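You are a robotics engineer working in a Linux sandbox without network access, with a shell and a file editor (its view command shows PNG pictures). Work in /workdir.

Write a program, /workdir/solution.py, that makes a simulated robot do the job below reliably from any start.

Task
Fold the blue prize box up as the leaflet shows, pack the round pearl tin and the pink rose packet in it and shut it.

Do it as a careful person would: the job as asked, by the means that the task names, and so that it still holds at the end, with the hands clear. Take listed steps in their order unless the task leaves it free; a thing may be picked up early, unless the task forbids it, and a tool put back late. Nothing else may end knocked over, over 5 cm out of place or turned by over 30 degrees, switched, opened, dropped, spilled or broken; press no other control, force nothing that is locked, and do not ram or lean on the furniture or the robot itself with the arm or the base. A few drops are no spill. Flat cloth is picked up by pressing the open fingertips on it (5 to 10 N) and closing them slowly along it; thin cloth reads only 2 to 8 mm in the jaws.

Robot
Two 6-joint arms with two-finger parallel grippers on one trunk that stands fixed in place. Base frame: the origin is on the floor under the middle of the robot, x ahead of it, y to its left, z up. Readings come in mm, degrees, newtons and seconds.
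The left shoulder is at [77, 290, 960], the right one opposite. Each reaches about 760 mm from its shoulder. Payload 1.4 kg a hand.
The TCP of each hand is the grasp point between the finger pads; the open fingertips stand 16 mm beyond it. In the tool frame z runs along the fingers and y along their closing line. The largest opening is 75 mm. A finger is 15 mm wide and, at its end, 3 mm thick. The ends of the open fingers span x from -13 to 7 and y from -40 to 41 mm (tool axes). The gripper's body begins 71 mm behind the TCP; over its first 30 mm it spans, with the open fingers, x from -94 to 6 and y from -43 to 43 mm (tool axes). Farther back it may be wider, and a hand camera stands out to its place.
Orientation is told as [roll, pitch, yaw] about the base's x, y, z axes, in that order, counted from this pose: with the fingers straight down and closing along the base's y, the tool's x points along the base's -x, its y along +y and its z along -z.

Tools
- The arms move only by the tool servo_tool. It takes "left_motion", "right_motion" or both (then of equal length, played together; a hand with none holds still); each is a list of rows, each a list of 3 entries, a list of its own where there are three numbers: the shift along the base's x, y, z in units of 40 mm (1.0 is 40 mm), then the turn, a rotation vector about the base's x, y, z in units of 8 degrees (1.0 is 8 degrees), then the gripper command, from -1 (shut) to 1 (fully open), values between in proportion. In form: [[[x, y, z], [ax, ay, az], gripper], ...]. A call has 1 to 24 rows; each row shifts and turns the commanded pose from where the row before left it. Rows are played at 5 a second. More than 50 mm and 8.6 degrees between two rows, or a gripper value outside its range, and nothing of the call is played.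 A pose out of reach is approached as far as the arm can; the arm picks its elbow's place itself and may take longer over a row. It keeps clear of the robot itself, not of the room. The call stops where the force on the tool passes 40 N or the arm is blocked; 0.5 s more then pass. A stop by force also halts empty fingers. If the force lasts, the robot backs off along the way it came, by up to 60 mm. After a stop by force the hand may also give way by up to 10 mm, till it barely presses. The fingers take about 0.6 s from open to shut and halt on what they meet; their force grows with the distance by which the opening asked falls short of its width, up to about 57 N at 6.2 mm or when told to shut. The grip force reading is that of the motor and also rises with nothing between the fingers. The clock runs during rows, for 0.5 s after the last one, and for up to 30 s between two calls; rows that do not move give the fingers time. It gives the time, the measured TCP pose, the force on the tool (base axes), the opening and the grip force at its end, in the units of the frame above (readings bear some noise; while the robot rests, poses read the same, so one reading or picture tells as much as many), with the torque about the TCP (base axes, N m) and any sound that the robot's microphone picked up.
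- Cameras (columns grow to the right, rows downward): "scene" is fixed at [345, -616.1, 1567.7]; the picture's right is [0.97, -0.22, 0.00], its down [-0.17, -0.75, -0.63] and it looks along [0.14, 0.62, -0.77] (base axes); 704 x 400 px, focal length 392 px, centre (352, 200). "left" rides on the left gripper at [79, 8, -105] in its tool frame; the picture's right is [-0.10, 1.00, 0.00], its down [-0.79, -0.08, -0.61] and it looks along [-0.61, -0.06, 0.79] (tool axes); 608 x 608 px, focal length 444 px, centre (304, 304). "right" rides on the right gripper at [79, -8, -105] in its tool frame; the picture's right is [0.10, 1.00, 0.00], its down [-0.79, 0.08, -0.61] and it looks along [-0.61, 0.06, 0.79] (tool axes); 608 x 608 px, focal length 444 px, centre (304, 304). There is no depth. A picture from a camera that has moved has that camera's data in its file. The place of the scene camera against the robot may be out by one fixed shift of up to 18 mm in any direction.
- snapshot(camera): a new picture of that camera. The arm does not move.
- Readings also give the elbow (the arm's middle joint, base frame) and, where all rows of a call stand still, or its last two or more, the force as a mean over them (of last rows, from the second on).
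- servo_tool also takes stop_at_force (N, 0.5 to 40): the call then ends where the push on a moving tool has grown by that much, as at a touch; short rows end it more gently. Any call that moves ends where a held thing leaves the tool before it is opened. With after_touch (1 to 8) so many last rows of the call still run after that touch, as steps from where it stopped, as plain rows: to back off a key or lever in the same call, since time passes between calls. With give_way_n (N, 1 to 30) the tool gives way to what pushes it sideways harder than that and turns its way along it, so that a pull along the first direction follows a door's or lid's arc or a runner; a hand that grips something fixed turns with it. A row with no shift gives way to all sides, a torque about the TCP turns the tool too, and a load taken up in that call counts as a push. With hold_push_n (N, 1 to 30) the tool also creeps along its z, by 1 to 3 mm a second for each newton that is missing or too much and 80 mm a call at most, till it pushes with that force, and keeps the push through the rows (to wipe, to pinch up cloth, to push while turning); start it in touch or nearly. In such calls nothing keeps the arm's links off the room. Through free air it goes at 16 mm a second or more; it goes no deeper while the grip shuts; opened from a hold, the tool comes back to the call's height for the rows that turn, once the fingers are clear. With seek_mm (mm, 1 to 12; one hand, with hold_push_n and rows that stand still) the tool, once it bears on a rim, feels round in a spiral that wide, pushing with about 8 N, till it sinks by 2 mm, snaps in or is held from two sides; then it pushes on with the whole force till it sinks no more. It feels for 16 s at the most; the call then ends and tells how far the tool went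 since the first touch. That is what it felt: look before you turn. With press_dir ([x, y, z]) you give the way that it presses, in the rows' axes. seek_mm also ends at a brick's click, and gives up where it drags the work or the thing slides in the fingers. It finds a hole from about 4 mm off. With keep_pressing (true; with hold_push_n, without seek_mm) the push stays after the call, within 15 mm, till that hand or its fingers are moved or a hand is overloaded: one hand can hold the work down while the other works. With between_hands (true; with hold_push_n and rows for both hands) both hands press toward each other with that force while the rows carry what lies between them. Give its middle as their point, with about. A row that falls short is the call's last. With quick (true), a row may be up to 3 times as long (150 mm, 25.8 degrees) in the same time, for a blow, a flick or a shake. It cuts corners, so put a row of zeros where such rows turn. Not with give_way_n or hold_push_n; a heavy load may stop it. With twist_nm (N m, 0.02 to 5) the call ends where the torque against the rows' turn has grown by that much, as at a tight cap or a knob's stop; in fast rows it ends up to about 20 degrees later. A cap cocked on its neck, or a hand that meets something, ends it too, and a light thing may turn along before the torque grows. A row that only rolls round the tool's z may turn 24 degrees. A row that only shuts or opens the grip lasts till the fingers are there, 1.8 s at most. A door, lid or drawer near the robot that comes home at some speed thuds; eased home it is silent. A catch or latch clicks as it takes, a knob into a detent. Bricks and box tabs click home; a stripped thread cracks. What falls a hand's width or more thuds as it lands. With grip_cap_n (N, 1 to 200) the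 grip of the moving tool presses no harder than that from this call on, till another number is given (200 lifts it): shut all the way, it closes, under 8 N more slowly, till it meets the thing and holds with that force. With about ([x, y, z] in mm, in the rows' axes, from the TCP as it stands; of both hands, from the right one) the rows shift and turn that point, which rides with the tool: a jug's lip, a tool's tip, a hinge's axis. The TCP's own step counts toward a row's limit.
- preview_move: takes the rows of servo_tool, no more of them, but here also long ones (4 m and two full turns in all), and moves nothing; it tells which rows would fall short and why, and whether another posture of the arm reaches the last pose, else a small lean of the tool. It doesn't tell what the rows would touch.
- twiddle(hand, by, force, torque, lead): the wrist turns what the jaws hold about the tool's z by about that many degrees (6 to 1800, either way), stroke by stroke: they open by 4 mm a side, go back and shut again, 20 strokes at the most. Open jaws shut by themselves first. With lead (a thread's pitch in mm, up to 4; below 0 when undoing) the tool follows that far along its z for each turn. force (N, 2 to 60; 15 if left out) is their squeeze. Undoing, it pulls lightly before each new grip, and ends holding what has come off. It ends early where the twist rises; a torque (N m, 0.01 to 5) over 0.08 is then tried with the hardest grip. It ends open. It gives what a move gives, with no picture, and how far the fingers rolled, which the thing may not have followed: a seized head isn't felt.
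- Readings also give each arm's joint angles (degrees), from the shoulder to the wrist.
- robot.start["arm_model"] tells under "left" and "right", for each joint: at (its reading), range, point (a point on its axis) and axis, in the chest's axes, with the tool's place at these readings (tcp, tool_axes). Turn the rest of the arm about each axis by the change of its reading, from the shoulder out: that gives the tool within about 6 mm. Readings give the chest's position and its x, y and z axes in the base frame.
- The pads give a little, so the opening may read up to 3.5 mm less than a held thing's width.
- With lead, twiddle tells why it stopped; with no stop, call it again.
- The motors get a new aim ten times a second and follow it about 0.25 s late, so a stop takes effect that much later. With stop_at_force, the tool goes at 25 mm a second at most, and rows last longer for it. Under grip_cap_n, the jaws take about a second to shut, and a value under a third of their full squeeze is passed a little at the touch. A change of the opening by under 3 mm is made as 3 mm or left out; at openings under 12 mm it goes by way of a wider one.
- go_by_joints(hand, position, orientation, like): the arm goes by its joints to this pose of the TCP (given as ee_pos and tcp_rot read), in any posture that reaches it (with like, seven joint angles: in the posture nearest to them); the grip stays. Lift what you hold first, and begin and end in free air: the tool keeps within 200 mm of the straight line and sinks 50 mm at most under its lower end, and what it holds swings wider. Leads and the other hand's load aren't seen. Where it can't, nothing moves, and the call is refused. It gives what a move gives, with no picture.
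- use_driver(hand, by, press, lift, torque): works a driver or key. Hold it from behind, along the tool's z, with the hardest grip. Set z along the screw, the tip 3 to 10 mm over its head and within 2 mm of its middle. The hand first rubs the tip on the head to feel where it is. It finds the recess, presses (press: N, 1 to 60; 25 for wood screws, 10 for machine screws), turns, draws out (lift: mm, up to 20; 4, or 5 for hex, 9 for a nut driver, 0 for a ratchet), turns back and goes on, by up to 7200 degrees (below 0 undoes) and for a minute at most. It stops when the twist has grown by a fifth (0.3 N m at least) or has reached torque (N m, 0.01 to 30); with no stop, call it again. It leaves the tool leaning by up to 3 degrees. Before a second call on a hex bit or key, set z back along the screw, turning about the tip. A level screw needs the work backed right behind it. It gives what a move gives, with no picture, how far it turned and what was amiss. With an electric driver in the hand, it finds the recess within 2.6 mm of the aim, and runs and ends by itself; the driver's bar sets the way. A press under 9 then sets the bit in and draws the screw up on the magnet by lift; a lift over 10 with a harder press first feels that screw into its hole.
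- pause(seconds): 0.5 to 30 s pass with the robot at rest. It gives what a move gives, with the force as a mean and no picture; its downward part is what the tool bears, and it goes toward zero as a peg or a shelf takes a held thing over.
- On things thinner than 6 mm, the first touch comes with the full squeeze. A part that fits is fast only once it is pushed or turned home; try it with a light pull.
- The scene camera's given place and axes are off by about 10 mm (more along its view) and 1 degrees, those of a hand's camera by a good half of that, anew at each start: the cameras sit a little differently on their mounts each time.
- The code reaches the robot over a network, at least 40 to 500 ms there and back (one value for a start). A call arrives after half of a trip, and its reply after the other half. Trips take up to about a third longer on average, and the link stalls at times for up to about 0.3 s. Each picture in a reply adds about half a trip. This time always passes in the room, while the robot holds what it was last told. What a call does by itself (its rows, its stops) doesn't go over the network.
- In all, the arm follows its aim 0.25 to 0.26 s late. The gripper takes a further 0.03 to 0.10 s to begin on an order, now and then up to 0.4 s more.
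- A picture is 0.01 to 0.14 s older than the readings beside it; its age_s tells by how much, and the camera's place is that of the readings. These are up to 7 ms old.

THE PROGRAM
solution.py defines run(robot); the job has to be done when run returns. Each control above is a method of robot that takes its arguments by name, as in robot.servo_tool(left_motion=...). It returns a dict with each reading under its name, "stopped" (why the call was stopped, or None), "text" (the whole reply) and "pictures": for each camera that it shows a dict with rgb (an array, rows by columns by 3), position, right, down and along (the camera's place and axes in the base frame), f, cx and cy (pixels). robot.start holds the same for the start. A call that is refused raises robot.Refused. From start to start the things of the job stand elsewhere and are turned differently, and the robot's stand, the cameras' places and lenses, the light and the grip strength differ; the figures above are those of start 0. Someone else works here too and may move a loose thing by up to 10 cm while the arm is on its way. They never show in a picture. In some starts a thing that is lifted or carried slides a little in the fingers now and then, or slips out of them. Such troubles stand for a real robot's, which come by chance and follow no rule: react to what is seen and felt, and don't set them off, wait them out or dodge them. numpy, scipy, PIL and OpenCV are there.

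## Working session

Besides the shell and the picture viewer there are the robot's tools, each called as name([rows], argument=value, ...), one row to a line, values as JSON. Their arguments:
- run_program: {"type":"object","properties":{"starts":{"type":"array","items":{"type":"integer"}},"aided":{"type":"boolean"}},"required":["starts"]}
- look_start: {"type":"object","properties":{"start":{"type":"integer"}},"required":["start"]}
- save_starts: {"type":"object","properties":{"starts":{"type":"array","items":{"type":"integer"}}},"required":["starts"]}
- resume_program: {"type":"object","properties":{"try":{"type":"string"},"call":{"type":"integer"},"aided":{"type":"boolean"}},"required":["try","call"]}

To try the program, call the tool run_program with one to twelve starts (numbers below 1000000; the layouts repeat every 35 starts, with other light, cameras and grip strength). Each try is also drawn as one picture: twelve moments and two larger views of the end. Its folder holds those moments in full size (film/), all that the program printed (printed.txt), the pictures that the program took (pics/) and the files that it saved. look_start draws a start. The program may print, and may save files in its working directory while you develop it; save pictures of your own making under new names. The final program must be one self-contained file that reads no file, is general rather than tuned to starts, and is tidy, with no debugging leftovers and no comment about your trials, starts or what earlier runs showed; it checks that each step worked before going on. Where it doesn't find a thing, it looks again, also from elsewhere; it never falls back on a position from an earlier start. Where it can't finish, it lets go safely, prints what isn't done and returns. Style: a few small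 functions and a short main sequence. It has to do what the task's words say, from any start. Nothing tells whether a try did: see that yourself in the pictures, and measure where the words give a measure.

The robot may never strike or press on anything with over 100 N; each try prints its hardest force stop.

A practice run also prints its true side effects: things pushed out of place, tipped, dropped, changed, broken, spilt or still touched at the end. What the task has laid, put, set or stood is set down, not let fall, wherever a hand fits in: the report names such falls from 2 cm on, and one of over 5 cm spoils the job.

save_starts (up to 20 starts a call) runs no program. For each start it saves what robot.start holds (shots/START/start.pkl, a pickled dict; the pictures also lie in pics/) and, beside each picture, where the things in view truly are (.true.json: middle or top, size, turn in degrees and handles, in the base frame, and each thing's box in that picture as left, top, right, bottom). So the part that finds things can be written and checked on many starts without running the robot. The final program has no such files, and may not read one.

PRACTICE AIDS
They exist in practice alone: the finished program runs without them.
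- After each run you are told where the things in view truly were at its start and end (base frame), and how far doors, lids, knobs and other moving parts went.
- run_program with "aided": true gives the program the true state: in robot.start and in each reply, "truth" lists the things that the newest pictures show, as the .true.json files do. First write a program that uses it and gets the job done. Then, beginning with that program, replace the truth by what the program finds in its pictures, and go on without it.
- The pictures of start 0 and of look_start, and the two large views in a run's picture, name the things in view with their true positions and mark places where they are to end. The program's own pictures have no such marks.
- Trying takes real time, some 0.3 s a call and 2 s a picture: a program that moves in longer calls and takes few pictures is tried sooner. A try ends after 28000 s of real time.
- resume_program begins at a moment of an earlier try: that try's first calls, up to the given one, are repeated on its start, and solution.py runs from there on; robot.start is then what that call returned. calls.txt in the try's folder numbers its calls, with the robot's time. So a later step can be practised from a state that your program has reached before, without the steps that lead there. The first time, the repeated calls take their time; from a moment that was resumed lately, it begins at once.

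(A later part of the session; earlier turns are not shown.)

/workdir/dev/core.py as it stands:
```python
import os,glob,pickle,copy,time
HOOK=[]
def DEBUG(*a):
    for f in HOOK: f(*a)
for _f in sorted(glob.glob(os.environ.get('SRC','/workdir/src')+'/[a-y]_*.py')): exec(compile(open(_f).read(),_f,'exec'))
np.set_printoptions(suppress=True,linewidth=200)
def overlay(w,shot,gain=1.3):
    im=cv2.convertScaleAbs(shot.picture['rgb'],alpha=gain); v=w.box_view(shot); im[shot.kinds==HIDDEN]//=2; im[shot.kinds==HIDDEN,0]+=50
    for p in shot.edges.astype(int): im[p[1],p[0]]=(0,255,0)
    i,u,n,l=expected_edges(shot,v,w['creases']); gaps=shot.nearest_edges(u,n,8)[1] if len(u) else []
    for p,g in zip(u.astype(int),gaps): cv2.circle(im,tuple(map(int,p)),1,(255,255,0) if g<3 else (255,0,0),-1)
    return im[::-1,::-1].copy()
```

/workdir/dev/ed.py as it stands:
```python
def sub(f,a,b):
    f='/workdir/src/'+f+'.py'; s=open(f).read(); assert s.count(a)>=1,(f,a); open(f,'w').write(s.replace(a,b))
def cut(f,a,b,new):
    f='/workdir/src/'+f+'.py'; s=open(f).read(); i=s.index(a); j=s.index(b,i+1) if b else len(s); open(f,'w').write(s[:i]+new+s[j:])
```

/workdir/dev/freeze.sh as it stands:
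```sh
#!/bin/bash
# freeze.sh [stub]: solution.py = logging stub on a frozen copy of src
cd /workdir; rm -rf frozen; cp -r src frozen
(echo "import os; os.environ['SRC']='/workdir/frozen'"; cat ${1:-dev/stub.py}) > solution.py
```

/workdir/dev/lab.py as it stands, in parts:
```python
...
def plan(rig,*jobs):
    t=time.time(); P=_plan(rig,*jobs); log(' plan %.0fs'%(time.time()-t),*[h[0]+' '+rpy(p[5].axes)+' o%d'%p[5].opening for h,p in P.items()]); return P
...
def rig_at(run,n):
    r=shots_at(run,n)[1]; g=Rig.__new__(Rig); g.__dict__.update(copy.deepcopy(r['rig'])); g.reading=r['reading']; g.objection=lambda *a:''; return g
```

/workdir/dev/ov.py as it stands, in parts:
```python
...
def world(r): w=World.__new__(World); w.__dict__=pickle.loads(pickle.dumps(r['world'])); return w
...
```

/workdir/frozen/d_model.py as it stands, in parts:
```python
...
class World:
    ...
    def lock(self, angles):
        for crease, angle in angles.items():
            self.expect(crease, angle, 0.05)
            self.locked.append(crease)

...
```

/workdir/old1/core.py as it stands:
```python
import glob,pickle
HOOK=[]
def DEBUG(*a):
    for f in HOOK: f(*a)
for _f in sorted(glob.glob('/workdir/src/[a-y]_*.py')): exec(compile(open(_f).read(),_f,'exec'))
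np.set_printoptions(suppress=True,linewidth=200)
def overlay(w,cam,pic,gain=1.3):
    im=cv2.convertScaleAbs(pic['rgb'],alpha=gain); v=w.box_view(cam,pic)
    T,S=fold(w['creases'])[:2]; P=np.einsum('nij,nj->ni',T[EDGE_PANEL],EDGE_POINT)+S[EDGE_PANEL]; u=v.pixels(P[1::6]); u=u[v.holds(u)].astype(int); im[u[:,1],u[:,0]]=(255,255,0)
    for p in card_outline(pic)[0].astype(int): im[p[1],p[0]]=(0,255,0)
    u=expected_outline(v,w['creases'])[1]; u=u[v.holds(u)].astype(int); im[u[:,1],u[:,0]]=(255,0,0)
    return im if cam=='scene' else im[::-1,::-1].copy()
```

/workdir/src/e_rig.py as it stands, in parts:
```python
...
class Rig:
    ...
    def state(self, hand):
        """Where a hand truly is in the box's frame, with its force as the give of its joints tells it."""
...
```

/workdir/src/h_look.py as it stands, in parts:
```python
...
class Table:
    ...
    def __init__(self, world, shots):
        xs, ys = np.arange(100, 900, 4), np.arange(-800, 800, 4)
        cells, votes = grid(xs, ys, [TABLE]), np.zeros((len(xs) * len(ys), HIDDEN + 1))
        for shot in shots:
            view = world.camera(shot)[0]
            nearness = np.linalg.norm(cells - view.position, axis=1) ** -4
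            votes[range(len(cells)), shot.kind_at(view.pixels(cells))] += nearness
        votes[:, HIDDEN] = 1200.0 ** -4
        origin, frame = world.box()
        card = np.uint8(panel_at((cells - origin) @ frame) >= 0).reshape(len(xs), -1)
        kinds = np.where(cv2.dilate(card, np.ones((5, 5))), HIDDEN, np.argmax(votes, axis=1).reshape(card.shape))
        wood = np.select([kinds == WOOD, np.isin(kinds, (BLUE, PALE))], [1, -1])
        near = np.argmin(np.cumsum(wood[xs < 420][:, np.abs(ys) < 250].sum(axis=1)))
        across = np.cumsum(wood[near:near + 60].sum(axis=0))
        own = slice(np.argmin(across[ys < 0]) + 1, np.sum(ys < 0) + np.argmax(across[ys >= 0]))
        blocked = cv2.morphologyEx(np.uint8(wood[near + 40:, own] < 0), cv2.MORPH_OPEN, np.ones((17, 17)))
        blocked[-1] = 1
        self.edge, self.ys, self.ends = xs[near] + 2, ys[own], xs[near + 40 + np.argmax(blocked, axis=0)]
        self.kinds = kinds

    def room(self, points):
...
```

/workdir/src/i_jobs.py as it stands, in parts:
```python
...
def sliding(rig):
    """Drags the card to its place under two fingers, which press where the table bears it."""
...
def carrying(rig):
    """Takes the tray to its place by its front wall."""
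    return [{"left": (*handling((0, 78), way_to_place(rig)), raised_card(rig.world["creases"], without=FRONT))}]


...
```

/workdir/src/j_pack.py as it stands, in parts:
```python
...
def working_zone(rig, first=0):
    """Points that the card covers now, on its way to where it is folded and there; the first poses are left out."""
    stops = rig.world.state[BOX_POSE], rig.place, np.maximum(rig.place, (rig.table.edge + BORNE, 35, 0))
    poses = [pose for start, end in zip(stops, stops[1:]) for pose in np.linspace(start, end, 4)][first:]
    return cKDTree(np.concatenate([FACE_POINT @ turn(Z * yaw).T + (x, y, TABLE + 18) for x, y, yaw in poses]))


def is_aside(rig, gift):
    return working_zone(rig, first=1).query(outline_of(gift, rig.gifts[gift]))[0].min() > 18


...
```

```bash
cd /workdir/dev; python - <<'EOF'
from ed import *
sub('j_pack','''    stops = rig.world.state[BOX_POSE], rig.place, np.maximum(rig.place, (rig.table.edge + BORNE, 35, 0))
''','''    pulled_in = np.maximum(rig.place, (rig.table.edge + BORNE, 0, 0))
    stops = rig.world.state[BOX_POSE], rig.place, pulled_in, pulled_in + 20 * Y, rig.place + 20 * Y
''')
sub('h_look','        self.kinds = kinds\n','')
EOF
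python - <<'EOF'
from lab import *
import lab,sys; lab.LOG=sys.stdout
g=rig_at('075_start1',29); print(g.table.edge,g.place,g.world.state[BOX_POSE]); P=plan(g,*sliding(g)); print({h:[p[5].tip.round(),p[-3].tip.round()] for h,p in P.items()}); print([is_aside(g,k) for k in GIFTS])
g=rig_at('075_start0',113); g.place[0]=438; print(g.world['creases'].round()); P=plan(g,*sliding(g)); print({h:[p[5].tip.round(),p[-3].tip.round()] for h,p in P.items()})
g=rig_at('075_start7',195); g.world.lock(TRAY); g.place[1]=80; P=plan(g,*carrying(g)); print({h:[p[5].tip.round(),p[-3].tip.round()] for h,p in P.items()})
EOF
cd ..; bash dev/freeze.sh
```

```text
234 [392.  15.   0.] [379.37377918 -80.68470383 -29.44958109]
 plan 2s l lean(-0,20) yaw 90 o0 r lean(-0,-20) yaw 90 o0
{'left': [array([-20., 110.,   6.]), array([-108.,  175.,    2.])], 'right': [array([  55., -230.,    6.]), array([125., -84.,   2.])]}
[np.False_, np.True_]
[ 0.  0.  0.  0.  0.  0. 80. -0. -0.  0. 83.  0.  0.  0.]
 plan 2s l lean(-0,20) yaw -90 o0 r lean(-0,-20) yaw -90 o0
{'left': [array([  5., 110.,   6.]), array([ 55., 103.,   2.])], 'right': [array([ -20., -230.,    6.]), array([  11., -235.,    2.])]}
 plan 0s l lean(-15,-0) yaw -0 o45
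{'left': [array([ 0., 78., 22.]), array([ 10., 143.,  22.])]}
```

run_program(starts=[0,1,2,3,4,5,6,8,9,10], aided=true)

```text
start 0: the program ran to its end; ended at 758 s after 367 calls; force stops 0; side effects: none; picture: runs/077_start0/film.png
truly, at the start (base frame, mm): blue prize box middle [510.0, 30.0, 751.0], turned -166.0 degrees; round pearl tin middle [532.0, 319.0, 760.0], turned -54.0 degrees; blue prize box inside top [511.0, 28.0, 753.0], turned -166.0 degrees; pink rose packet middle [463.0, -365.0, 760.0], turned -173.0 degrees; blue prize box right front ear middle [372.0, 105.0, 751.0], turned to -0.0 degrees (shut 90.0, open 0.0); blue prize box right back ear middle [425.0, -101.0, 751.0], turned to 0.0 degrees (shut 90.0, open 0.0); blue prize box right side middle [398.0, 1.0, 751.0], turned to 0.0 degrees (shut 90.0, open 0.0); blue prize box right lid wing middle [460.0, -199.0, 751.0], turned to 0.0 degrees (shut 90.0, open 0.0); blue prize box inner wall middle [470.0, 185.0, 751.0], turned to 0.0 degrees (shut 90.0, open 0.0); blue prize box wall top middle [477.0, 159.0, 751.0], turned to -0.0 degrees (shut 90.0, open 0.0); blue prize box front wall middle [484.0, 133.0, 751.0], turned to -0.0 degrees (shut 90.0, open 0.0); blue prize box back wall middle [537.0, -72.0, 751.0], turned to -0.0 degrees (shut 90.0, open 0.0); blue prize box lid middle [562.0, -170.0, 751.0], turned to 0.0 degrees (shut 90.0, open 0.0); blue prize box left front ear middle [595.0, 163.0, 751.0], turned to -0.0 degrees (shut 90.0, open 0.0); blue prize box lid flap middle [586.0, -263.0, 751.0], turned to 0.0 degrees (shut 90.0, open 0.0); blue prize box left side middle [622.0, 59.0, 751.0], turned to 0.0 degrees (shut 90.0, open 0.0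)
truly, at the end (base frame, mm): blue prize box middle [440.0, 82.0, 751.0], turned 176.0 degrees; blue prize box wall top middle [445.0, 160.0, 800.0], turned to 81.0 degrees (shut 90.0, open 0.0); blue prize box right front ear middle [383.0, 164.0, 775.0], turned to 89.6 degrees (shut 90.0, open 0.0); blue prize box front wall middle [445.0, 163.0, 776.0], turned to 89.5 degrees (shut 90.0, open 0.0); blue prize box inner wall middle [445.0, 156.0, 777.0], turned to 98.1 degrees (shut 90.0, open 0.0); blue prize box right side middle [349.0, 88.0, 776.0], turned to 90.1 degrees (shut 90.0, open 0.0); blue prize box right lid wing middle [354.0, 83.0, 779.0], turned to 92.6 degrees (shut 90.0, open 0.0); blue prize box lid middle [439.0, 75.0, 797.0], turned to 94.1 degrees (shut 90.0, open 0.0); blue prize box left side middle [531.0, 76.0, 776.0], turned to 89.5 degrees (shut 90.0, open 0.0); blue prize box back wall middle [435.0, -1.0, 776.0], turned to 87.5 degrees (shut 90.0, open 0.0)
truly, parts that move: blue prize box right front ear turns from 90 (shut) to 0 (open) degrees: -0 at the start, -5 to 158.2 on the way, 89.6 at the end; blue prize box right back ear turns from 90 (shut) to 0 (open) degrees: 0 at the start, -4.9 to 151.6 on the way, 89.4 at the end; blue prize box right side turns from 90 (shut) to 0 (open) degrees: 0 at the start, -2.1 to 136.9 on the way, 90.1 at the end; blue prize box right lid wing turns from 90 (shut) to 0 (open) degrees: 0 at the start, -1.6 to 157.2 on the way, 92.6 at the end; blue prize box inner wall turns from 90 (shut) to 0 (open) degrees: 0 at the start, 0 to 105.9 on the way, 98.1 at the end; blue prize box wall top turns from 90 (shut) to 0 (open) degrees: -0 at the start, -0 to 97.6 on the way, 81 at the end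; blue prize box front wall turns from 90 (shut) to 0 (open) degrees: -0 at the start, -0 to 90.7 on the way, 89.5 at the end; blue prize box back wall turns from 90 (shut) to 0 (open) degrees: -0 at the start, -1.4 to 90.5 on the way, 87.5 at the end

start 1: the program ran to its end; ended at 512 s after 279 calls; force stops 0; side effects: none; picture: runs/077_start1/film.png
truly, at the start (base frame, mm): blue prize box middle [383.0, -78.0, 751.0], turned 151.0 degrees; round pearl tin middle [453.0, 231.0, 760.0], turned -177.0 degrees; blue prize box inside top [383.0, -80.0, 753.0], turned 151.0 degrees; pink rose packet middle [453.0, -501.0, 760.0], turned 139.0 degrees; blue prize box back wall middle [332.0, -171.0, 751.0], turned to -0.0 degrees (shut 90.0, open 0.0); blue prize box lid middle [284.0, -259.0, 751.0], turned to -0.0 degrees (shut 90.0, open 0.0); blue prize box right back ear middle [232.0, -115.0, 751.0], turned to 0.0 degrees (shut 90.0, open 0.0); blue prize box right lid wing middle [190.0, -211.0, 751.0], turned to 0.0 degrees (shut 90.0, open 0.0); blue prize box left back ear middle [434.0, -226.0, 751.0], turned to 0.0 degrees (shut 90.0, open 0.0); blue prize box left lid wing middle [375.0, -313.0, 751.0], turned to 0.0 degrees (shut 90.0, open 0.0); blue prize box right side middle [282.0, -22.0, 751.0], turned to 0.0 degrees (shut 90.0, open 0.0); blue prize box lid flap middle [237.0, -343.0, 751.0], turned to 0.0 degrees (shut 90.0, open 0.0); blue prize box left side middle [485.0, -134.0, 751.0], turned to 0.0 degrees (shut 90.0, open 0.0); blue prize box front wall middle [435.0, 14.0, 751.0], turned to -0.0 degrees (shut 90.0, open 0.0); blue prize box right front ear middle [334.0, 72.0, 751.0], turned to -0.0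 degrees (shut 90.0, open 0.0); blue prize box wall top middle [448.0, 38.0, 751.0], turned to -0.0 degrees (shut 90.0, open 0.0)
truly, at the end (base frame, mm): blue prize box middle [386.0, 9.0, 751.0], turned -179.0 degrees; round pearl tin middle [488.0, 282.0, 760.0], turned -177.0 degrees; blue prize box inside top [387.0, 7.0, 753.0], turned -179.0 degrees; pink rose packet middle [453.0, -501.0, 760.0], turned 139.0 degrees; blue prize box lid flap middle [394.0, -293.0, 752.0], turned to 0.5 degrees (shut 90.0, open 0.0); blue prize box lid middle [392.0, -198.0, 752.0], turned to -0.1 degrees (shut 90.0, open 0.0); blue prize box right lid wing middle [286.0, -203.0, 752.0], turned to 1.2 degrees (shut 90.0, open 0.0); blue prize box left lid wing middle [497.0, -198.0, 752.0], turned to 1.1 degrees (shut 90.0, open 0.0); blue prize box wall top middle [385.0, 87.0, 800.0], turned to 74.5 degrees (shut 90.0, open 0.0); blue prize box front wall middle [385.0, 90.0, 776.0], turned to 89.6 degrees (shut 90.0, open 0.0); blue prize box inner wall middle [385.0, 83.0, 778.0], turned to 104.3 degrees (shut 90.0, open 0.0); blue prize box back wall middle [389.0, -97.0, 752.0], turned to 0.1 degrees (shut 90.0, open 0.0); blue prize box right back ear middle [324.0, -71.0, 775.0], turned to 89.6 degrees (shut 90.0, open 0.0); blue prize box left front ear middle [447.0, 89.0, 776.0], turned to 89.6 degrees (shut 90.0, open 0.0); blue prize box left back ear middle [454.0, -70.0, 776.0], turned to 86.0 degrees (shut 90.0, open 0.0); blue prize box right side middle [295.0, 6.0, 776.0], turned to 89.9 degrees (shut 90.0, open 0.0)
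truly, parts that move: blue prize box back wall turns from 90 (shut) to 0 (open) degrees: -0 at the start, -1.3 to 13.5 on the way, 0.1 at the end; blue prize box lid turns from 90 (shut) to 0 (open) degrees: -0 at the start, -0.4 to 5.6 on the way, -0.1 at the end; blue prize box right back ear turns from 90 (shut) to 0 (open) degrees: 0 at the start, -3 to 156.8 on the way, 89.6 at the end; blue prize box right lid wing turns from 90 (shut) to 0 (open) degrees: 0 at the start, 0 to 1.4 on the way, 1.2 at the end; blue prize box left back ear turns from 90 (shut) to 0 (open) degrees: 0 at the start, -6.3 to 149.9 on the way, 86 at the end; blue prize box left lid wing turns from 90 (shut) to 0 (open) degrees: 0 at the start, 0 to 3.1 on the way, 1.1 at the end; blue prize box right side turns from 90 (shut) to 0 (open) degrees: 0 at the start, -0.1 to 136 on the way, 89.9 at the end; blue prize box lid flap turns from 90 (shut) to 0 (open) degrees: 0 at the start, 0 to 0.6 on the way, 0.5 at the end

start 2: the program ran to its end; ended at 861 s after 363 calls; force stops 0; side effects: none; picture: runs/077_start2/film.png
truly, at the start (base frame, mm): blue prize box middle [470.0, -106.0, 751.0], turned 177.0 degrees; round pearl tin middle [621.0, 237.0, 760.0], turned -172.0 degrees; blue prize box inside top [470.0, -108.0, 753.0], turned 177.0 degrees; pink rose packet middle [664.0, -393.0, 760.0], turned -22.0 degrees; blue prize box right lid wing middle [355.0, -310.0, 751.0], turned to 0.0 degrees (shut 90.0, open 0.0); blue prize box lid flap middle [456.0, -408.0, 751.0], turned to 0.0 degrees (shut 90.0, open 0.0); blue prize box lid middle [461.0, -312.0, 751.0], turned to 0.0 degrees (shut 90.0, open 0.0); blue prize box right back ear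 middle [350.0, -206.0, 751.0], turned to 0.0 degrees (shut 90.0, open 0.0); blue prize box back wall middle [466.0, -212.0, 751.0], turned to -0.0 degrees (shut 90.0, open 0.0); blue prize box left lid wing middle [566.0, -320.0, 751.0], turned to 0.0 degrees (shut 90.0, open 0.0)
truly, at the end (base frame, mm): blue prize box middle [381.0, 107.0, 751.0], turned -174.0 degrees; blue prize box wall top middle [372.0, 186.0, 800.0], turned to 81.5 degrees (shut 90.0, open 0.0); blue prize box front wall middle [372.0, 189.0, 776.0], turned to 89.5 degrees (shut 90.0, open 0.0); blue prize box inner wall middle [373.0, 182.0, 777.0], turned to 97.6 degrees (shut 90.0, open 0.0); blue prize box lid middle [382.0, 101.0, 797.0], turned to 94.3 degrees (shut 90.0, open 0.0); blue prize box right side middle [290.0, 97.0, 776.0], turned to 90.8 degrees (shut 90.0, open 0.0); blue prize box right lid wing middle [296.0, 94.0, 778.0], turned to 94.3 degrees (shut 90.0, open 0.0); blue prize box left lid wing middle [464.0, 112.0, 779.0], turned to 101.4 degrees (shut 90.0, open 0.0); blue prize box left side middle [472.0, 118.0, 776.0], turned to 89.5 degrees (shut 90.0, open 0.0); blue prize box back wall middle [390.0, 25.0, 776.0], turned to 87.6 degrees (shut 90.0, open 0.0)
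truly, parts that move: blue prize box right lid wing turns from 90 (shut) to 0 (open) degrees: 0 at the start, 0 to 159.7 on the way, 94.3 at the end; blue prize box lid flap turns from 90 (shut) to 0 (open) degrees: 0 at the start, 0 to 122.7 on the way, 85.4 at the end; blue prize box lid turns from 90 (shut) to 0 (open) degrees: 0 at the start, -0.9 to 94.3 on the way, 94.3 at the end; blue prize box right back ear turns from 90 (shut) to 0 (open) degrees: 0 at the start, -6.4 to 158.9 on the way, 89.5 at the end; blue prize box back wall turns from 90 (shut) to 0 (open) degrees: -0 at the start, -1.8 to 90.6 on the way, 87.6 at the end; blue prize box left lid wing turns from 90 (shut) to 0 (open) degrees: 0 at the start, 0 to 172 on the way, 101.4 at the end; blue prize box right side turns from 90 (shut) to 0 (open) degrees: 0 at the start, -0.5 to 137.6 on the way, 90.8 at the end; blue prize box left back ear turns from 90 (shut) to 0 (open) degrees: 0 at the start, -6.4 to 149.5 on the way, 89.6 at the end

start 3: the program ran to its end; ended at 587 s after 263 calls; force stops 0; side effects: none; picture: runs/077_start3/film.png
truly, at the start (base frame, mm): blue prize box middle [419.0, 14.0, 751.0], turned 173.0 degrees; round pearl tin middle [435.0, 370.0, 760.0], turned -79.0 degrees; blue prize box inside top [419.0, 12.0, 753.0], turned 173.0 degrees; pink rose packet middle [495.0, -351.0, 760.0], turned -138.0 degrees; blue prize box right lid wing middle [289.0, -181.0, 751.0], turned to 0.0 degrees (shut 90.0, open 0.0); blue prize box right back ear middle [292.0, -76.0, 751.0], turned to 0.0 degrees (shut 90.0, open 0.0); blue prize box lid middle [394.0, -191.0, 751.0], turned to 0.0 degrees (shut 90.0, open 0.0); blue prize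 box right front ear middle [318.0, 135.0, 751.0], turned to -0.0 degrees (shut 90.0, open 0.0); blue prize box back wall middle [406.0, -91.0, 751.0], turned to -0.0 degrees (shut 90.0, open 0.0); blue prize box right side middle [305.0, 28.0, 751.0], turned to 0.0 degrees (shut 90.0, open 0.0); blue prize box lid flap middle [382.0, -286.0, 751.0], turned to 0.0 degrees (shut 90.0, open 0.0); blue prize box front wall middle [432.0, 119.0, 751.0], turned to -0.0 degrees (shut 90.0, open 0.0); blue prize box wall top middle [436.0, 146.0, 751.0], turned to -0.0 degrees (shut 90.0, open 0.0); blue prize box inner wall middle [439.0, 173.0, 751.0], turned to 0.0 degrees (shut 90.0, open 0.0); blue prize box left lid wing middle [498.0, -207.0, 751.0], turned to 0.0 degrees (shut 90.0, open 0.0); blue prize box left back ear middle [521.0, -105.0, 751.0], turned to 0.0 degrees (shut 90.0, open 0.0)
truly, at the end (base frame, mm): blue prize box middle [387.0, 9.0, 751.0], turned -179.0 degrees; round pearl tin middle [435.0, 370.0, 760.0], turned -79.0 degrees; blue prize box inside top [387.0, 7.0, 753.0], turned -179.0 degrees; pink rose packet middle [495.0, -351.0, 760.0], turned -138.0 degrees; blue prize box lid flap middle [395.0, -293.0, 752.0], turned to 0.1 degrees (shut 90.0, open 0.0); blue prize box lid middle [392.0, -197.0, 752.0], turned to -0.1 degrees (shut 90.0, open 0.0); blue prize box right lid wing middle [287.0, -203.0, 752.0], turned to 1.1 degrees (shut 90.0, open 0.0); blue prize box left lid wing middle [498.0, -198.0, 752.0], turned to 1.1 degrees (shut 90.0, open 0.0); blue prize box wall top middle [385.0, 87.0, 801.0], turned to 73.4 degrees (shut 90.0, open 0.0); blue prize box front wall middle [385.0, 90.0, 776.0], turned to 89.7 degrees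 (shut 90.0, open 0.0); blue prize box back wall middle [390.0, -97.0, 752.0], turned to 0.1 degrees (shut 90.0, open 0.0); blue prize box right back ear middle [325.0, -72.0, 775.0], turned to 87.4 degrees (shut 90.0, open 0.0); blue prize box inner wall middle [386.0, 83.0, 778.0], turned to 105.4 degrees (shut 90.0, open 0.0); blue prize box left front ear middle [448.0, 89.0, 776.0], turned to 89.6 degrees (shut 90.0, open 0.0); blue prize box left back ear middle [454.0, -70.0, 776.0], turned to 86.4 degrees (shut 90.0, open 0.0); blue prize box right side middle [296.0, 7.0, 776.0], turned to 91.3 degrees (shut 90.0, open 0.0)
truly, parts that move: blue prize box right lid wing turns from 90 (shut) to 0 (open) degrees: 0 at the start, 0 to 5.1 on the way, 1.1 at the end; blue prize box right back ear turns from 90 (shut) to 0 (open) degrees: 0 at the start, -4.8 to 152.3 on the way, 87.4 at the end; blue prize box lid turns from 90 (shut) to 0 (open) degrees: 0 at the start, -0.4 to 5.8 on the way, -0.1 at the end; blue prize box right front ear turns from 90 (shut) to 0 (open) degrees: -0 at the start, -4.8 to 152.3 on the way, 89.6 at the end; blue prize box back wall turns from 90 (shut) to 0 (open) degrees: -0 at the start, -1.3 to 13.5 on the way, 0.1 at the end; blue prize box right side turns from 90 (shut) to 0 (open) degrees: 0 at the start, 0 to 136.8 on the way, 91.3 at the end; blue prize box lid flap turns from 90 (shut) to 0 (open) degrees: 0 at the start, 0 to 0.1 on the way, 0.1 at the end; blue prize box front wall turns from 90 (shut) to 0 (open) degrees: -0 at the start, -0 to 90.9 on the way, 89.7 at the end

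start 4: the program ran to its end; ended at 817 s after 407 calls; force stops 0; side effects: none; picture: runs/077_start4/film.png
truly, at the start (base frame, mm): blue prize box middle [330.0, -57.0, 751.0], turned -178.0 degrees; round pearl tin middle [327.0, 187.0, 760.0], turned 16.0 degrees; blue prize box inside top [330.0, -59.0, 753.0], turned -178.0 degrees; pink rose packet middle [402.0, -496.0, 760.0], turned 110.0 degrees; blue prize box lid flap middle [339.0, -360.0, 751.0], turned to 0.0 degrees (shut 90.0, open 0.0); blue prize box front wall middle [327.0, 48.0, 751.0], turned to -0.0 degrees (shut 90.0, open 0.0); blue prize box lid middle [336.0, -264.0, 751.0], turned to 0.0 degrees (shut 90.0, open 0.0); blue prize box right front ear middle [212.0, 47.0, 751.0], turned to -0.0 degrees (shut 90.0, open 0.0); blue prize box wall top middle [326.0, 76.0, 751.0], turned to -0.0 degrees (shut 90.0, open 0.0); blue prize box right side middle [214.0, -61.0, 751.0], turned to 0.0 degrees (shut 90.0, open 0.0); blue prize box inner wall middle [326.0, 103.0, 751.0], turned to 0.0 degrees (shut 90.0, open 0.0); blue prize box left lid wing middle [441.0, -264.0, 751.0], turned to 0.0 degrees (shut 90.0, open 0.0); blue prize box right lid wing middle [231.0, -270.0, 751.0], turned to 0.0 degrees (shut 90.0, open 0.0); blue prize box back wall middle [333.0, -163.0, 751.0], turned to -0.0 degrees (shut 90.0, open 0.0); blue prize box left front ear middle [443.0, 53.0, 751.0], turned to -0.0 degrees (shut 90.0, open 0.0); blue prize box left side middle [446.0, -54.0, 751.0], turned to 0.0 degrees (shut 90.0, open 0.0)
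truly, at the end (base frame, mm): blue prize box middle [399.0, 92.0, 751.0], turned 177.0 degrees; blue prize box wall top middle [402.0, 170.0, 800.0], turned to 80.2 degrees (shut 90.0, open 0.0); blue prize box front wall middle [402.0, 173.0, 776.0], turned to 89.5 degrees (shut 90.0, open 0.0); blue prize box inner wall middle [402.0, 166.0, 777.0], turned to 98.8 degrees (shut 90.0, open 0.0); blue prize box lid flap middle [402.0, 162.0, 778.0], turned to 86.4 degrees (shut 90.0, open 0.0); blue prize box lid middle [398.0, 85.0, 798.0], turned to 93.3 degrees (shut 90.0, open 0.0); blue prize box right lid wing middle [313.0, 91.0, 780.0], turned to 95.5 degrees (shut 90.0, open 0.0); blue prize box right side middle [307.0, 96.0, 776.0], turned to 89.8 degrees (shut 90.0, open 0.0); blue prize box left side middle [490.0, 87.0, 776.0], turned to 89.3 degrees (shut 90.0, open 0.0); blue prize box back wall middle [395.0, 9.0, 776.0], turned to 87.5 degrees (shut 90.0, open 0.0); box leaflet middle [677.0, -136.0, 883.0], turned -89.0 degrees
truly, parts that move: blue prize box lid flap turns from 90 (shut) to 0 (open) degrees: 0 at the start, 0 to 119.6 on the way, 86.4 at the end; blue prize box front wall turns from 90 (shut) to 0 (open) degrees: -0 at the start, -0.1 to 90.6 on the way, 89.5 at the end; blue prize box lid turns from 90 (shut) to 0 (open) degrees: 0 at the start, -0.7 to 93.3 on the way, 93.3 at the end; blue prize box right front ear turns from 90 (shut) to 0 (open) degrees: -0 at the start, -7.4 to 146 on the way, 89.6 at the end; blue prize box wall top turns from 90 (shut) to 0 (open) degrees: -0 at the start, -0 to 97.5 on the way, 80.2 at the end; blue prize box right side turns from 90 (shut) to 0 (open) degrees: 0 at the start, 0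 to 138.1 on the way, 89.8 at the end; blue prize box inner wall turns from 90 (shut) to 0 (open) degrees: 0 at the start, 0 to 101 on the way, 98.8 at the end; blue prize box left lid wing turns from 90 (shut) to 0 (open) degrees: 0 at the start, 0 to 171.6 on the way, 99.7 at the end

start 5: the program ran to its end; ended at 866 s after 404 calls; force stops 0; side effects: none; picture: runs/077_start5/film.png
truly, at the start (base frame, mm): blue prize box middle [317.0, -15.0, 751.0], turned 176.0 degrees; round pearl tin middle [344.0, 264.0, 760.0], turned -54.0 degrees; blue prize box inside top [317.0, -17.0, 753.0], turned 176.0 degrees; blue prize box wall top middle [327.0, 117.0, 751.0], turned to -0.0 degrees (shut 90.0, open 0.0); blue prize box front wall middle [325.0, 90.0, 751.0], turned to -0.0 degrees (shut 90.0, open 0.0); blue prize box inner wall middle [329.0, 144.0, 751.0], turned to 0.0 degrees (shut 90.0, open 0.0); blue prize box right front ear middle [210.0, 100.0, 751.0], turned to -0.0 degrees (shut 90.0, open 0.0); blue prize box back wall middle [309.0, -121.0, 751.0], turned to -0.0 degrees (shut 90.0, open 0.0); blue prize box lid middle [302.0, -221.0, 751.0], turned to 0.0 degrees (shut 90.0, open 0.0); blue prize box left front ear middle [441.0, 83.0, 751.0], turned to -0.0 degrees (shut 90.0, open 0.0); blue prize box left back ear middle [424.0, -129.0, 751.0], turned to 0.0 degrees (shut 90.0, open 0.0); blue prize box right back ear middle [194.0, -112.0, 751.0], turned to 0.0 degrees (shut 90.0, open 0.0); blue prize box right side middle [202.0, -7.0, 751.0], turned to 0.0 degrees (shut 90.0, open 0.0); blue prize box left lid wing middle [406.0, -232.0, 751.0], turned to 0.0 degrees (shut 90.0, open 0.0); blue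 prize box right lid wing middle [196.0, -216.0, 751.0], turned to 0.0 degrees (shut 90.0, open 0.0); blue prize box left side middle [433.0, -24.0, 751.0], turned to 0.0 degrees (shut 90.0, open 0.0)
truly, at the end (base frame, mm): blue prize box middle [382.0, 94.0, 751.0], turned 179.0 degrees; blue prize box wall top middle [383.0, 173.0, 800.0], turned to 81.7 degrees (shut 90.0, open 0.0); blue prize box front wall middle [383.0, 176.0, 776.0], turned to 89.5 degrees (shut 90.0, open 0.0); blue prize box inner wall middle [383.0, 169.0, 777.0], turned to 97.3 degrees (shut 90.0, open 0.0); blue prize box lid flap middle [383.0, 164.0, 778.0], turned to 86.5 degrees (shut 90.0, open 0.0); blue prize box lid middle [382.0, 87.0, 799.0], turned to 93.2 degrees (shut 90.0, open 0.0); blue prize box right lid wing middle [296.0, 91.0, 780.0], turned to 92.6 degrees (shut 90.0, open 0.0); blue prize box right side middle [290.0, 96.0, 776.0], turned to 89.9 degrees (shut 90.0, open 0.0); blue prize box left side middle [474.0, 93.0, 776.0], turned to 89.3 degrees (shut 90.0, open 0.0); blue prize box back wall middle [381.0, 12.0, 776.0], turned to 87.4 degrees (shut 90.0, open 0.0); cotton craft rag middle [528.0, -672.0, 951.0], its own corners [[642.0, -562.0, 951.0], [424.0, -556.0, 951.0], [418.0, -776.0, 951.0], [635.0, -782.0, 951.0]], 100% lying open
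truly, parts that move: blue prize box wall top turns from 90 (shut) to 0 (open) degrees: -0 at the start, -0 to 98.2 on the way, 81.7 at the end; blue prize box front wall turns from 90 (shut) to 0 (open) degrees: -0 at the start, -0 to 91 on the way, 89.5 at the end; blue prize box inner wall turns from 90 (shut) to 0 (open) degrees: 0 at the start, 0 to 107.8 on the way, 97.3 at the end; blue prize box right front ear turns from 90 (shut) to 0 (open) degrees: -0 at the start, -6.2 to 153.4 on the way, 89.6 at the end; blue prize box back wall turns from 90 (shut) to 0 (open) degrees: -0 at the start, -0.1 to 90.5 on the way, 87.4 at the end; blue prize box lid turns from 90 (shut) to 0 (open) degrees: 0 at the start, -0.7 to 93.2 on the way, 93.2 at the end; blue prize box left front ear turns from 90 (shut) to 0 (open) degrees: -0 at the start, -2.4 to 150.7 on the way, 89.6 at the end; blue prize box left back ear turns from 90 (shut) to 0 (open) degrees: 0 at the start, -2.4 to 149.7 on the way, 89.5 at the end

start 6: the program ran to its end; ended at 470 s after 236 calls; force stops 0; side effects: none; picture: runs/077_start6/film.png
truly, at the start (base frame, mm): blue prize box middle [426.0, 33.0, 751.0], turned 157.0 degrees; blue prize box inside top [425.0, 31.0, 753.0], turned 157.0 degrees; pink rose packet middle [572.0, -250.0, 760.0], turned 158.0 degrees; blue prize box back wall middle [384.0, -65.0, 751.0], turned to -0.0 degrees (shut 90.0, open 0.0); blue prize box lid middle [345.0, -157.0, 751.0], turned to -0.0 degrees (shut 90.0, open 0.0); blue prize box right lid wing middle [247.0, -118.0, 751.0], turned to 0.0 degrees (shut 90.0, open 0.0); blue prize box right back ear middle [278.0, -19.0, 751.0], turned to 0.0 degrees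 (shut 90.0, open 0.0); blue prize box lid flap middle [307.0, -245.0, 751.0], turned to 0.0 degrees (shut 90.0, open 0.0); blue prize box left lid wing middle [441.0, -201.0, 751.0], turned to 0.0 degrees (shut 90.0, open 0.0); blue prize box right side middle [319.0, 78.0, 751.0], turned to 0.0 degrees (shut 90.0, open 0.0); blue prize box left back ear middle [491.0, -109.0, 751.0], turned to 0.0 degrees (shut 90.0, open 0.0); blue prize box left side middle [532.0, -13.0, 751.0], turned to 0.0 degrees (shut 90.0, open 0.0); blue prize box front wall middle [467.0, 130.0, 751.0], turned to -0.0 degrees (shut 90.0, open 0.0); blue prize box right front ear middle [362.0, 177.0, 751.0], turned to -0.0 degrees (shut 90.0, open 0.0); blue prize box wall top middle [478.0, 155.0, 751.0], turned to -0.0 degrees (shut 90.0, open 0.0); blue prize box left front ear middle [574.0, 86.0, 751.0], turned to -0.0 degrees (shut 90.0, open 0.0)
truly, at the end (base frame, mm): blue prize box middle [395.0, 5.0, 751.0], turned 179.0 degrees; round pearl tin middle [474.0, 305.0, 760.0], turned -132.0 degrees; blue prize box inside top [395.0, 4.0, 753.0], turned 179.0 degrees; pink rose packet middle [541.0, -347.0, 760.0], turned 158.0 degrees; blue prize box lid flap middle [388.0, -297.0, 752.0], turned to 0.1 degrees (shut 90.0, open 0.0); blue prize box lid middle [390.0, -201.0, 752.0], turned to -0.1 degrees (shut 90.0, open 0.0); blue prize box right lid wing middle [285.0, -202.0, 752.0], turned to 0.1 degrees (shut 90.0, open 0.0); blue prize box wall top middle [396.0, 84.0, 801.0], turned to 73.6 degrees (shut 90.0, open 0.0); blue prize box left lid wing middle [495.0, -206.0, 752.0], turned to 1.2 degrees (shut 90.0, open 0.0); blue prize box front wall middle [396.0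, 87.0, 776.0], turned to 89.7 degrees (shut 90.0, open 0.0); blue prize box inner wall middle [396.0, 80.0, 778.0], turned to 105.2 degrees (shut 90.0, open 0.0); blue prize box back wall middle [392.0, -100.0, 752.0], turned to 0.1 degrees (shut 90.0, open 0.0); blue prize box left front ear middle [459.0, 82.0, 776.0], turned to 89.6 degrees (shut 90.0, open 0.0); blue prize box right back ear middle [329.0, -72.0, 775.0], turned to 88.8 degrees (shut 90.0, open 0.0); blue prize box left back ear middle [458.0, -76.0, 776.0], turned to 86.1 degrees (shut 90.0, open 0.0); blue prize box right side middle [303.0, 7.0, 776.0], turned to 90.6 degrees (shut 90.0, open 0.0)
truly, parts that move: blue prize box back wall turns from 90 (shut) to 0 (open) degrees: -0 at the start, -1.3 to 3.5 on the way, 0.1 at the end; blue prize box lid turns from 90 (shut) to 0 (open) degrees: -0 at the start, -0.4 to 2.2 on the way, -0.1 at the end; blue prize box right lid wing turns from 90 (shut) to 0 (open) degrees: 0 at the start, 0 to 0.2 on the way, 0.1 at the end; blue prize box right back ear turns from 90 (shut) to 0 (open) degrees: 0 at the start, -11.7 to 153.3 on the way, 88.8 at the end; blue prize box lid flap turns from 90 (shut) to 0 (open) degrees: 0 at the start, 0 to 0.2 on the way, 0.1 at the end; blue prize box left lid wing turns from 90 (shut) to 0 (open) degrees: 0 at the start, 0 to 3.1 on the way, 1.2 at the end; blue prize box right side turns from 90 (shut) to 0 (open) degrees: 0 at the start, -0.9 to 140.1 on the way, 90.6 at the end; blue prize box left back ear turns from 90 (shut) to 0 (open) degrees: 0 at the start, -8.7 to 151.1 on the way, 86.1 at the end

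start 8: the program ran to its end; ended at 682 s after 319 calls; force stops 0; side effects: none; picture: runs/077_start8/film.png
truly, at the start (base frame, mm): blue prize box middle [492.0, -114.0, 751.0], turned -179.0 degrees; round pearl tin middle [446.0, 141.0, 760.0], turned 119.0 degrees; blue prize box inside top [492.0, -116.0, 753.0], turned -179.0 degrees; pink rose packet middle [598.0, -521.0, 760.0], turned -9.0 degrees; blue prize box right back ear middle [378.0, -221.0, 751.0], turned to 0.0 degrees (shut 90.0, open 0.0); blue prize box right lid wing middle [389.0, -325.0, 751.0], turned to 0.0 degrees (shut 90.0, open 0.0); blue prize box right side middle [376.0, -116.0, 751.0], turned to 0.0 degrees (shut 90.0, open 0.0); blue prize box back wall middle [493.0, -220.0, 751.0], turned to -0.0 degrees (shut 90.0, open 0.0); blue prize box lid middle [495.0, -321.0, 751.0], turned to 0.0 degrees (shut 90.0, open 0.0); blue prize box right front ear middle [375.0, -8.0, 751.0], turned to -0.0 degrees (shut 90.0, open 0.0); blue prize box lid flap middle [496.0, -417.0, 751.0], turned to 0.0 degrees (shut 90.0, open 0.0); blue prize box front wall middle [491.0, -9.0, 751.0], turned to -0.0 degrees (shut 90.0, open 0.0); blue prize box left back ear middle [609.0, -218.0, 751.0], turned to 0.0 degrees (shut 90.0, open 0.0); blue prize box left lid wing middle [600.0, -322.0, 751.0], turned to 0.0 degrees (shut 90.0, open 0.0); blue prize box wall top middle [490.0, 19.0, 751.0], turned to -0.0 degrees (shut 90.0, open 0.0); blue prize box left side middle [608.0, -113.0, 751.0], turned to 0.0 degrees (shut 90.0, open 0.0)
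truly, at the end (base frame, mm): blue prize box middle [417.0, -26.0, 751.0], turned -177.0 degrees; round pearl tin middle [573.0, 248.0, 760.0], turned 119.0 degrees; blue prize box inside top [417.0, -28.0, 753.0], turned -177.0 degrees; pink rose packet middle [598.0, -521.0, 760.0], turned -9.0 degrees; blue prize box right lid wing middle [324.0, -241.0, 752.0], turned to 0.4 degrees (shut 90.0, open 0.0); blue prize box lid flap middle [434.0, -328.0, 752.0], turned to 0.9 degrees (shut 90.0, open 0.0); blue prize box lid middle [429.0, -232.0, 751.0], turned to 0.0 degrees (shut 90.0, open 0.0); blue prize box right back ear middle [354.0, -109.0, 779.0], turned to 87.8 degrees (shut 90.0, open 0.0); blue prize box back wall middle [423.0, -132.0, 751.0], turned to -0.0 degrees (shut 90.0, open 0.0); blue prize box wall top middle [411.0, 85.0, 793.0], turned to 38.7 degrees (shut 90.0, open 0.0); blue prize box left lid wing middle [534.0, -229.0, 752.0], turned to 1.1 degrees (shut 90.0, open 0.0); blue prize box inner wall middle [412.0, 62.0, 804.0], turned to 70.7 degrees (shut 90.0, open 0.0); blue prize box left back ear middle [489.0, -102.0, 779.0], turned to 86.9 degrees (shut 90.0, open 0.0); blue prize box front wall middle [412.0, 70.0, 771.0], turned to 52.3 degrees (shut 90.0, open 0.0); blue prize box right front ear middle [347.0, 49.0, 779.0], turned to 89.5 degrees (shut 90.0, open 0.0); blue prize box right side middle [323.0, -31.0, 775.0], turned to 82.1 degrees (shut 90.0, open 0.0)
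truly, parts that move: blue prize box right back ear turns from 90 (shut) to 0 (open) degrees: 0 at the start, -7.8 to 153 on the way, 87.8 at the end; blue prize box right lid wing turns from 90 (shut) to 0 (open) degrees: 0 at the start, 0 to 0.5 on the way, 0.4 at the end; blue prize box right side turns from 90 (shut) to 0 (open) degrees: 0 at the start, -1.7 to 138.3 on the way, 82.1 at the end; blue prize box back wall turns from 90 (shut) to 0 (open) degrees: -0 at the start, -1.3 to 4 on the way, -0 at the end; blue prize box lid turns from 90 (shut) to 0 (open) degrees: 0 at the start, -0.4 to 2.6 on the way, 0 at the end; blue prize box right front ear turns from 90 (shut) to 0 (open) degrees: -0 at the start, -7.8 to 157 on the way, 89.5 at the end; blue prize box lid flap turns from 90 (shut) to 0 (open) degrees: 0 at the start, 0 to 1 on the way, 0.9 at the end; blue prize box front wall turns from 90 (shut) to 0 (open) degrees: -0 at the start, -0 to 90.6 on the way, 52.3 at the end

start 9: the program ran to its end; ended at 817 s after 434 calls; force stops 0; side effects: none; picture: runs/077_start9/film.png
truly, at the start (base frame, mm): blue prize box middle [413.0, 5.0, 751.0], turned 28.0 degrees; round pearl tin middle [596.0, 328.0, 760.0], turned -4.0 degrees; blue prize box inside top [412.0, 6.0, 753.0], turned 28.0 degrees; pink rose packet middle [465.0, -373.0, 760.0], turned -134.0 degrees; blue prize box left front ear middle [360.0, -144.0, 751.0], turned to -0.0 degrees (shut 90.0, open 0.0); blue prize box left side middle [310.0, -48.0, 751.0], turned to 0.0 degrees (shut 90.0, open 0.0); blue prize box front wall middle [462.0, -89.0, 751.0], turned to -0.0 degrees (shut 90.0, open 0.0); blue prize box wall top middle [474.0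, -113.0, 751.0], turned to -0.0 degrees (shut 90.0, open 0.0); blue prize box left back ear middle [262.0, 45.0, 751.0], turned to 0.0 degrees (shut 90.0, open 0.0); blue prize box inner wall middle [487.0, -137.0, 751.0], turned to -0.0 degrees (shut 90.0, open 0.0); blue prize box lid flap middle [273.0, 273.0, 751.0], turned to 0.0 degrees (shut 90.0, open 0.0); blue prize box back wall middle [364.0, 99.0, 751.0], turned to -0.0 degrees (shut 90.0, open 0.0); blue prize box right front ear middle [565.0, -37.0, 751.0], turned to -0.0 degrees (shut 90.0, open 0.0); blue prize box right side middle [515.0, 58.0, 751.0], turned to 0.0 degrees (shut 90.0, open 0.0); blue prize box left lid wing middle [223.0, 142.0, 751.0], turned to 0.0 degrees (shut 90.0, open 0.0); blue prize box right lid wing middle [410.0, 239.0, 751.0], turned to 0.0 degrees (shut 90.0, open 0.0)
truly, at the end (base frame, mm): blue prize box middle [386.0, -83.0, 751.0], turned 2.0 degrees; blue prize box wall top middle [389.0, -162.0, 800.0], turned to 79.8 degrees (shut 90.0, open 0.0); blue prize box front wall middle [389.0, -165.0, 776.0], turned to 89.5 degrees (shut 90.0, open 0.0); blue prize box inner wall middle [388.0, -158.0, 777.0], turned to 99.2 degrees (shut 90.0, open 0.0); blue prize box lid middle [386.0, -76.0, 797.0], turned to 94.5 degrees (shut 90.0, open 0.0); blue prize box left side middle [295.0, -86.0, 776.0], turned to 90.1 degrees (shut 90.0, open 0.0); blue prize box left lid wing middle [301.0, -81.0, 778.0], turned to 96.8 degrees (shut 90.0, open 0.0); blue prize box right side middle [478.0, -80.0, 776.0], turned to 89.6 degrees (shut 90.0, open 0.0); blue prize box back wall middle [383.0, 0.0, 776.0], turned to 87.6 degrees (shut 90.0, open 0.0)
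truly, parts that move: blue prize box left front ear turns from 90 (shut) to 0 (open) degrees: -0 at the start, -2.9 to 153.6 on the way, 89.6 at the end; blue prize box left side turns from 90 (shut) to 0 (open) degrees: 0 at the start, -0.1 to 135.9 on the way, 90.1 at the end; blue prize box front wall turns from 90 (shut) to 0 (open) degrees: -0 at the start, -0 to 91.1 on the way, 89.5 at the end; blue prize box wall top turns from 90 (shut) to 0 (open) degrees: -0 at the start, -0 to 94.1 on the way, 79.8 at the end; blue prize box left back ear turns from 90 (shut) to 0 (open) degrees: 0 at the start, -2.8 to 149.1 on the way, 89.4 at the end; blue prize box inner wall turns from 90 (shut) to 0 (open) degrees: -0 at the start, -0 to 101.3 on the way, 99.2 at the end; blue prize box lid flap turns from 90 (shut) to 0 (open) degrees: 0 at the start, 0 to 120 on the way, 85.2 at the end; blue prize box back wall turns from 90 (shut) to 0 (open) degrees: -0 at the start, -1.3 to 90.5 on the way, 87.6 at the end

start 10: the program ran to its end; ended at 860 s after 408 calls; force stops 0; side effects: none; picture: runs/077_start10/film.png
truly, at the start (base frame, mm): blue prize box middle [405.0, -90.0, 751.0], turned -179.0 degrees; round pearl tin middle [398.0, 238.0, 760.0], turned -131.0 degrees; blue prize box inside top [405.0, -92.0, 753.0], turned -179.0 degrees; pink rose packet middle [374.0, -522.0, 760.0], turned -18.0 degrees; blue prize box right front ear middle [288.0, 16.0, 751.0], turned to -0.0 degrees (shut 90.0, open 0.0); blue prize box wall top middle [403.0, 43.0, 751.0], turned to -0.0 degrees (shut 90.0, open 0.0); blue prize box inner wall middle [403.0, 70.0, 751.0], turned to 0.0 degrees (shut 90.0, open 0.0); blue prize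 box front wall middle [403.0, 16.0, 751.0], turned to -0.0 degrees (shut 90.0, open 0.0); blue prize box right side middle [289.0, -91.0, 751.0], turned to 0.0 degrees (shut 90.0, open 0.0); blue prize box right back ear middle [290.0, -197.0, 751.0], turned to 0.0 degrees (shut 90.0, open 0.0); blue prize box left front ear middle [519.0, 19.0, 751.0], turned to -0.0 degrees (shut 90.0, open 0.0); blue prize box right lid wing middle [302.0, -301.0, 751.0], turned to 0.0 degrees (shut 90.0, open 0.0); blue prize box lid flap middle [408.0, -392.0, 751.0], turned to 0.0 degrees (shut 90.0, open 0.0); blue prize box back wall middle [406.0, -196.0, 751.0], turned to -0.0 degrees (shut 90.0, open 0.0); blue prize box left side middle [520.0, -89.0, 751.0], turned to 0.0 degrees (shut 90.0, open 0.0); blue prize box lid middle [407.0, -296.0, 751.0], turned to 0.0 degrees (shut 90.0, open 0.0)
truly, at the end (base frame, mm): blue prize box middle [393.0, 78.0, 751.0], turned 178.0 degrees; round pearl tin middle [431.0, 104.0, 763.0], turned -127.0 degrees; blue prize box inside top [393.0, 77.0, 753.0], turned 178.0 degrees; pink rose packet middle [374.0, -522.0, 760.0], turned -18.0 degrees; blue prize box lid flap middle [386.0, -110.0, 928.0], turned to 70.2 degrees (shut 90.0, open 0.0); blue prize box wall top middle [395.0, 157.0, 800.0], turned to 82.7 degrees (shut 90.0, open 0.0); blue prize box front wall middle [395.0, 160.0, 776.0], turned to 89.4 degrees (shut 90.0, open 0.0); blue prize box inner wall middle [395.0, 153.0, 777.0], turned to 96.4 degrees (shut 90.0, open 0.0); blue prize box lid middle [387.0, -80.0, 849.0], turned to 12.9 degrees (shut 90.0, open 0.0); blue prize box right lid wing middle [304.0, -63.0, 861.0], turned to 99.9 degrees (shut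 90.0, open 0.0); blue prize box left lid wing middle [471.0, -69.0, 861.0], turned to 100.6 degrees (shut 90.0, open 0.0); blue prize box right side middle [301.0, 81.0, 776.0], turned to 90.4 degrees (shut 90.0, open 0.0); blue prize box left side middle [485.0, 75.0, 776.0], turned to 88.9 degrees (shut 90.0, open 0.0); blue prize box back wall middle [389.0, -21.0, 768.0], turned to 43.8 degrees (shut 90.0, open 0.0); blue prize box right back ear middle [326.0, 1.0, 775.0], turned to 86.8 degrees (shut 90.0, open 0.0); blue prize box left back ear middle [455.0, -4.0, 776.0], turned to 85.4 degrees (shut 90.0, open 0.0)
truly, parts that move: blue prize box right front ear turns from 90 (shut) to 0 (open) degrees: -0 at the start, -6.8 to 149.8 on the way, 89.6 at the end; blue prize box wall top turns from 90 (shut) to 0 (open) degrees: -0 at the start, -0 to 97.8 on the way, 82.7 at the end; blue prize box inner wall turns from 90 (shut) to 0 (open) degrees: 0 at the start, 0 to 103.2 on the way, 96.4 at the end; blue prize box front wall turns from 90 (shut) to 0 (open) degrees: -0 at the start, -0.2 to 90.8 on the way, 89.4 at the end; blue prize box right side turns from 90 (shut) to 0 (open) degrees: 0 at the start, 0 to 137.8 on the way, 90.4 at the end; blue prize box right back ear turns from 90 (shut) to 0 (open) degrees: 0 at the start, -6.8 to 149.9 on the way, 86.8 at the end; blue prize box left front ear turns from 90 (shut) to 0 (open) degrees: -0 at the start, -10.5 to 149.9 on the way, 89.6 at the end; blue prize box right lid wing turns from 90 (shut) to 0 (open) degrees: 0 at the start, 0 to 170.1 on the way, 99.9 at the end
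```

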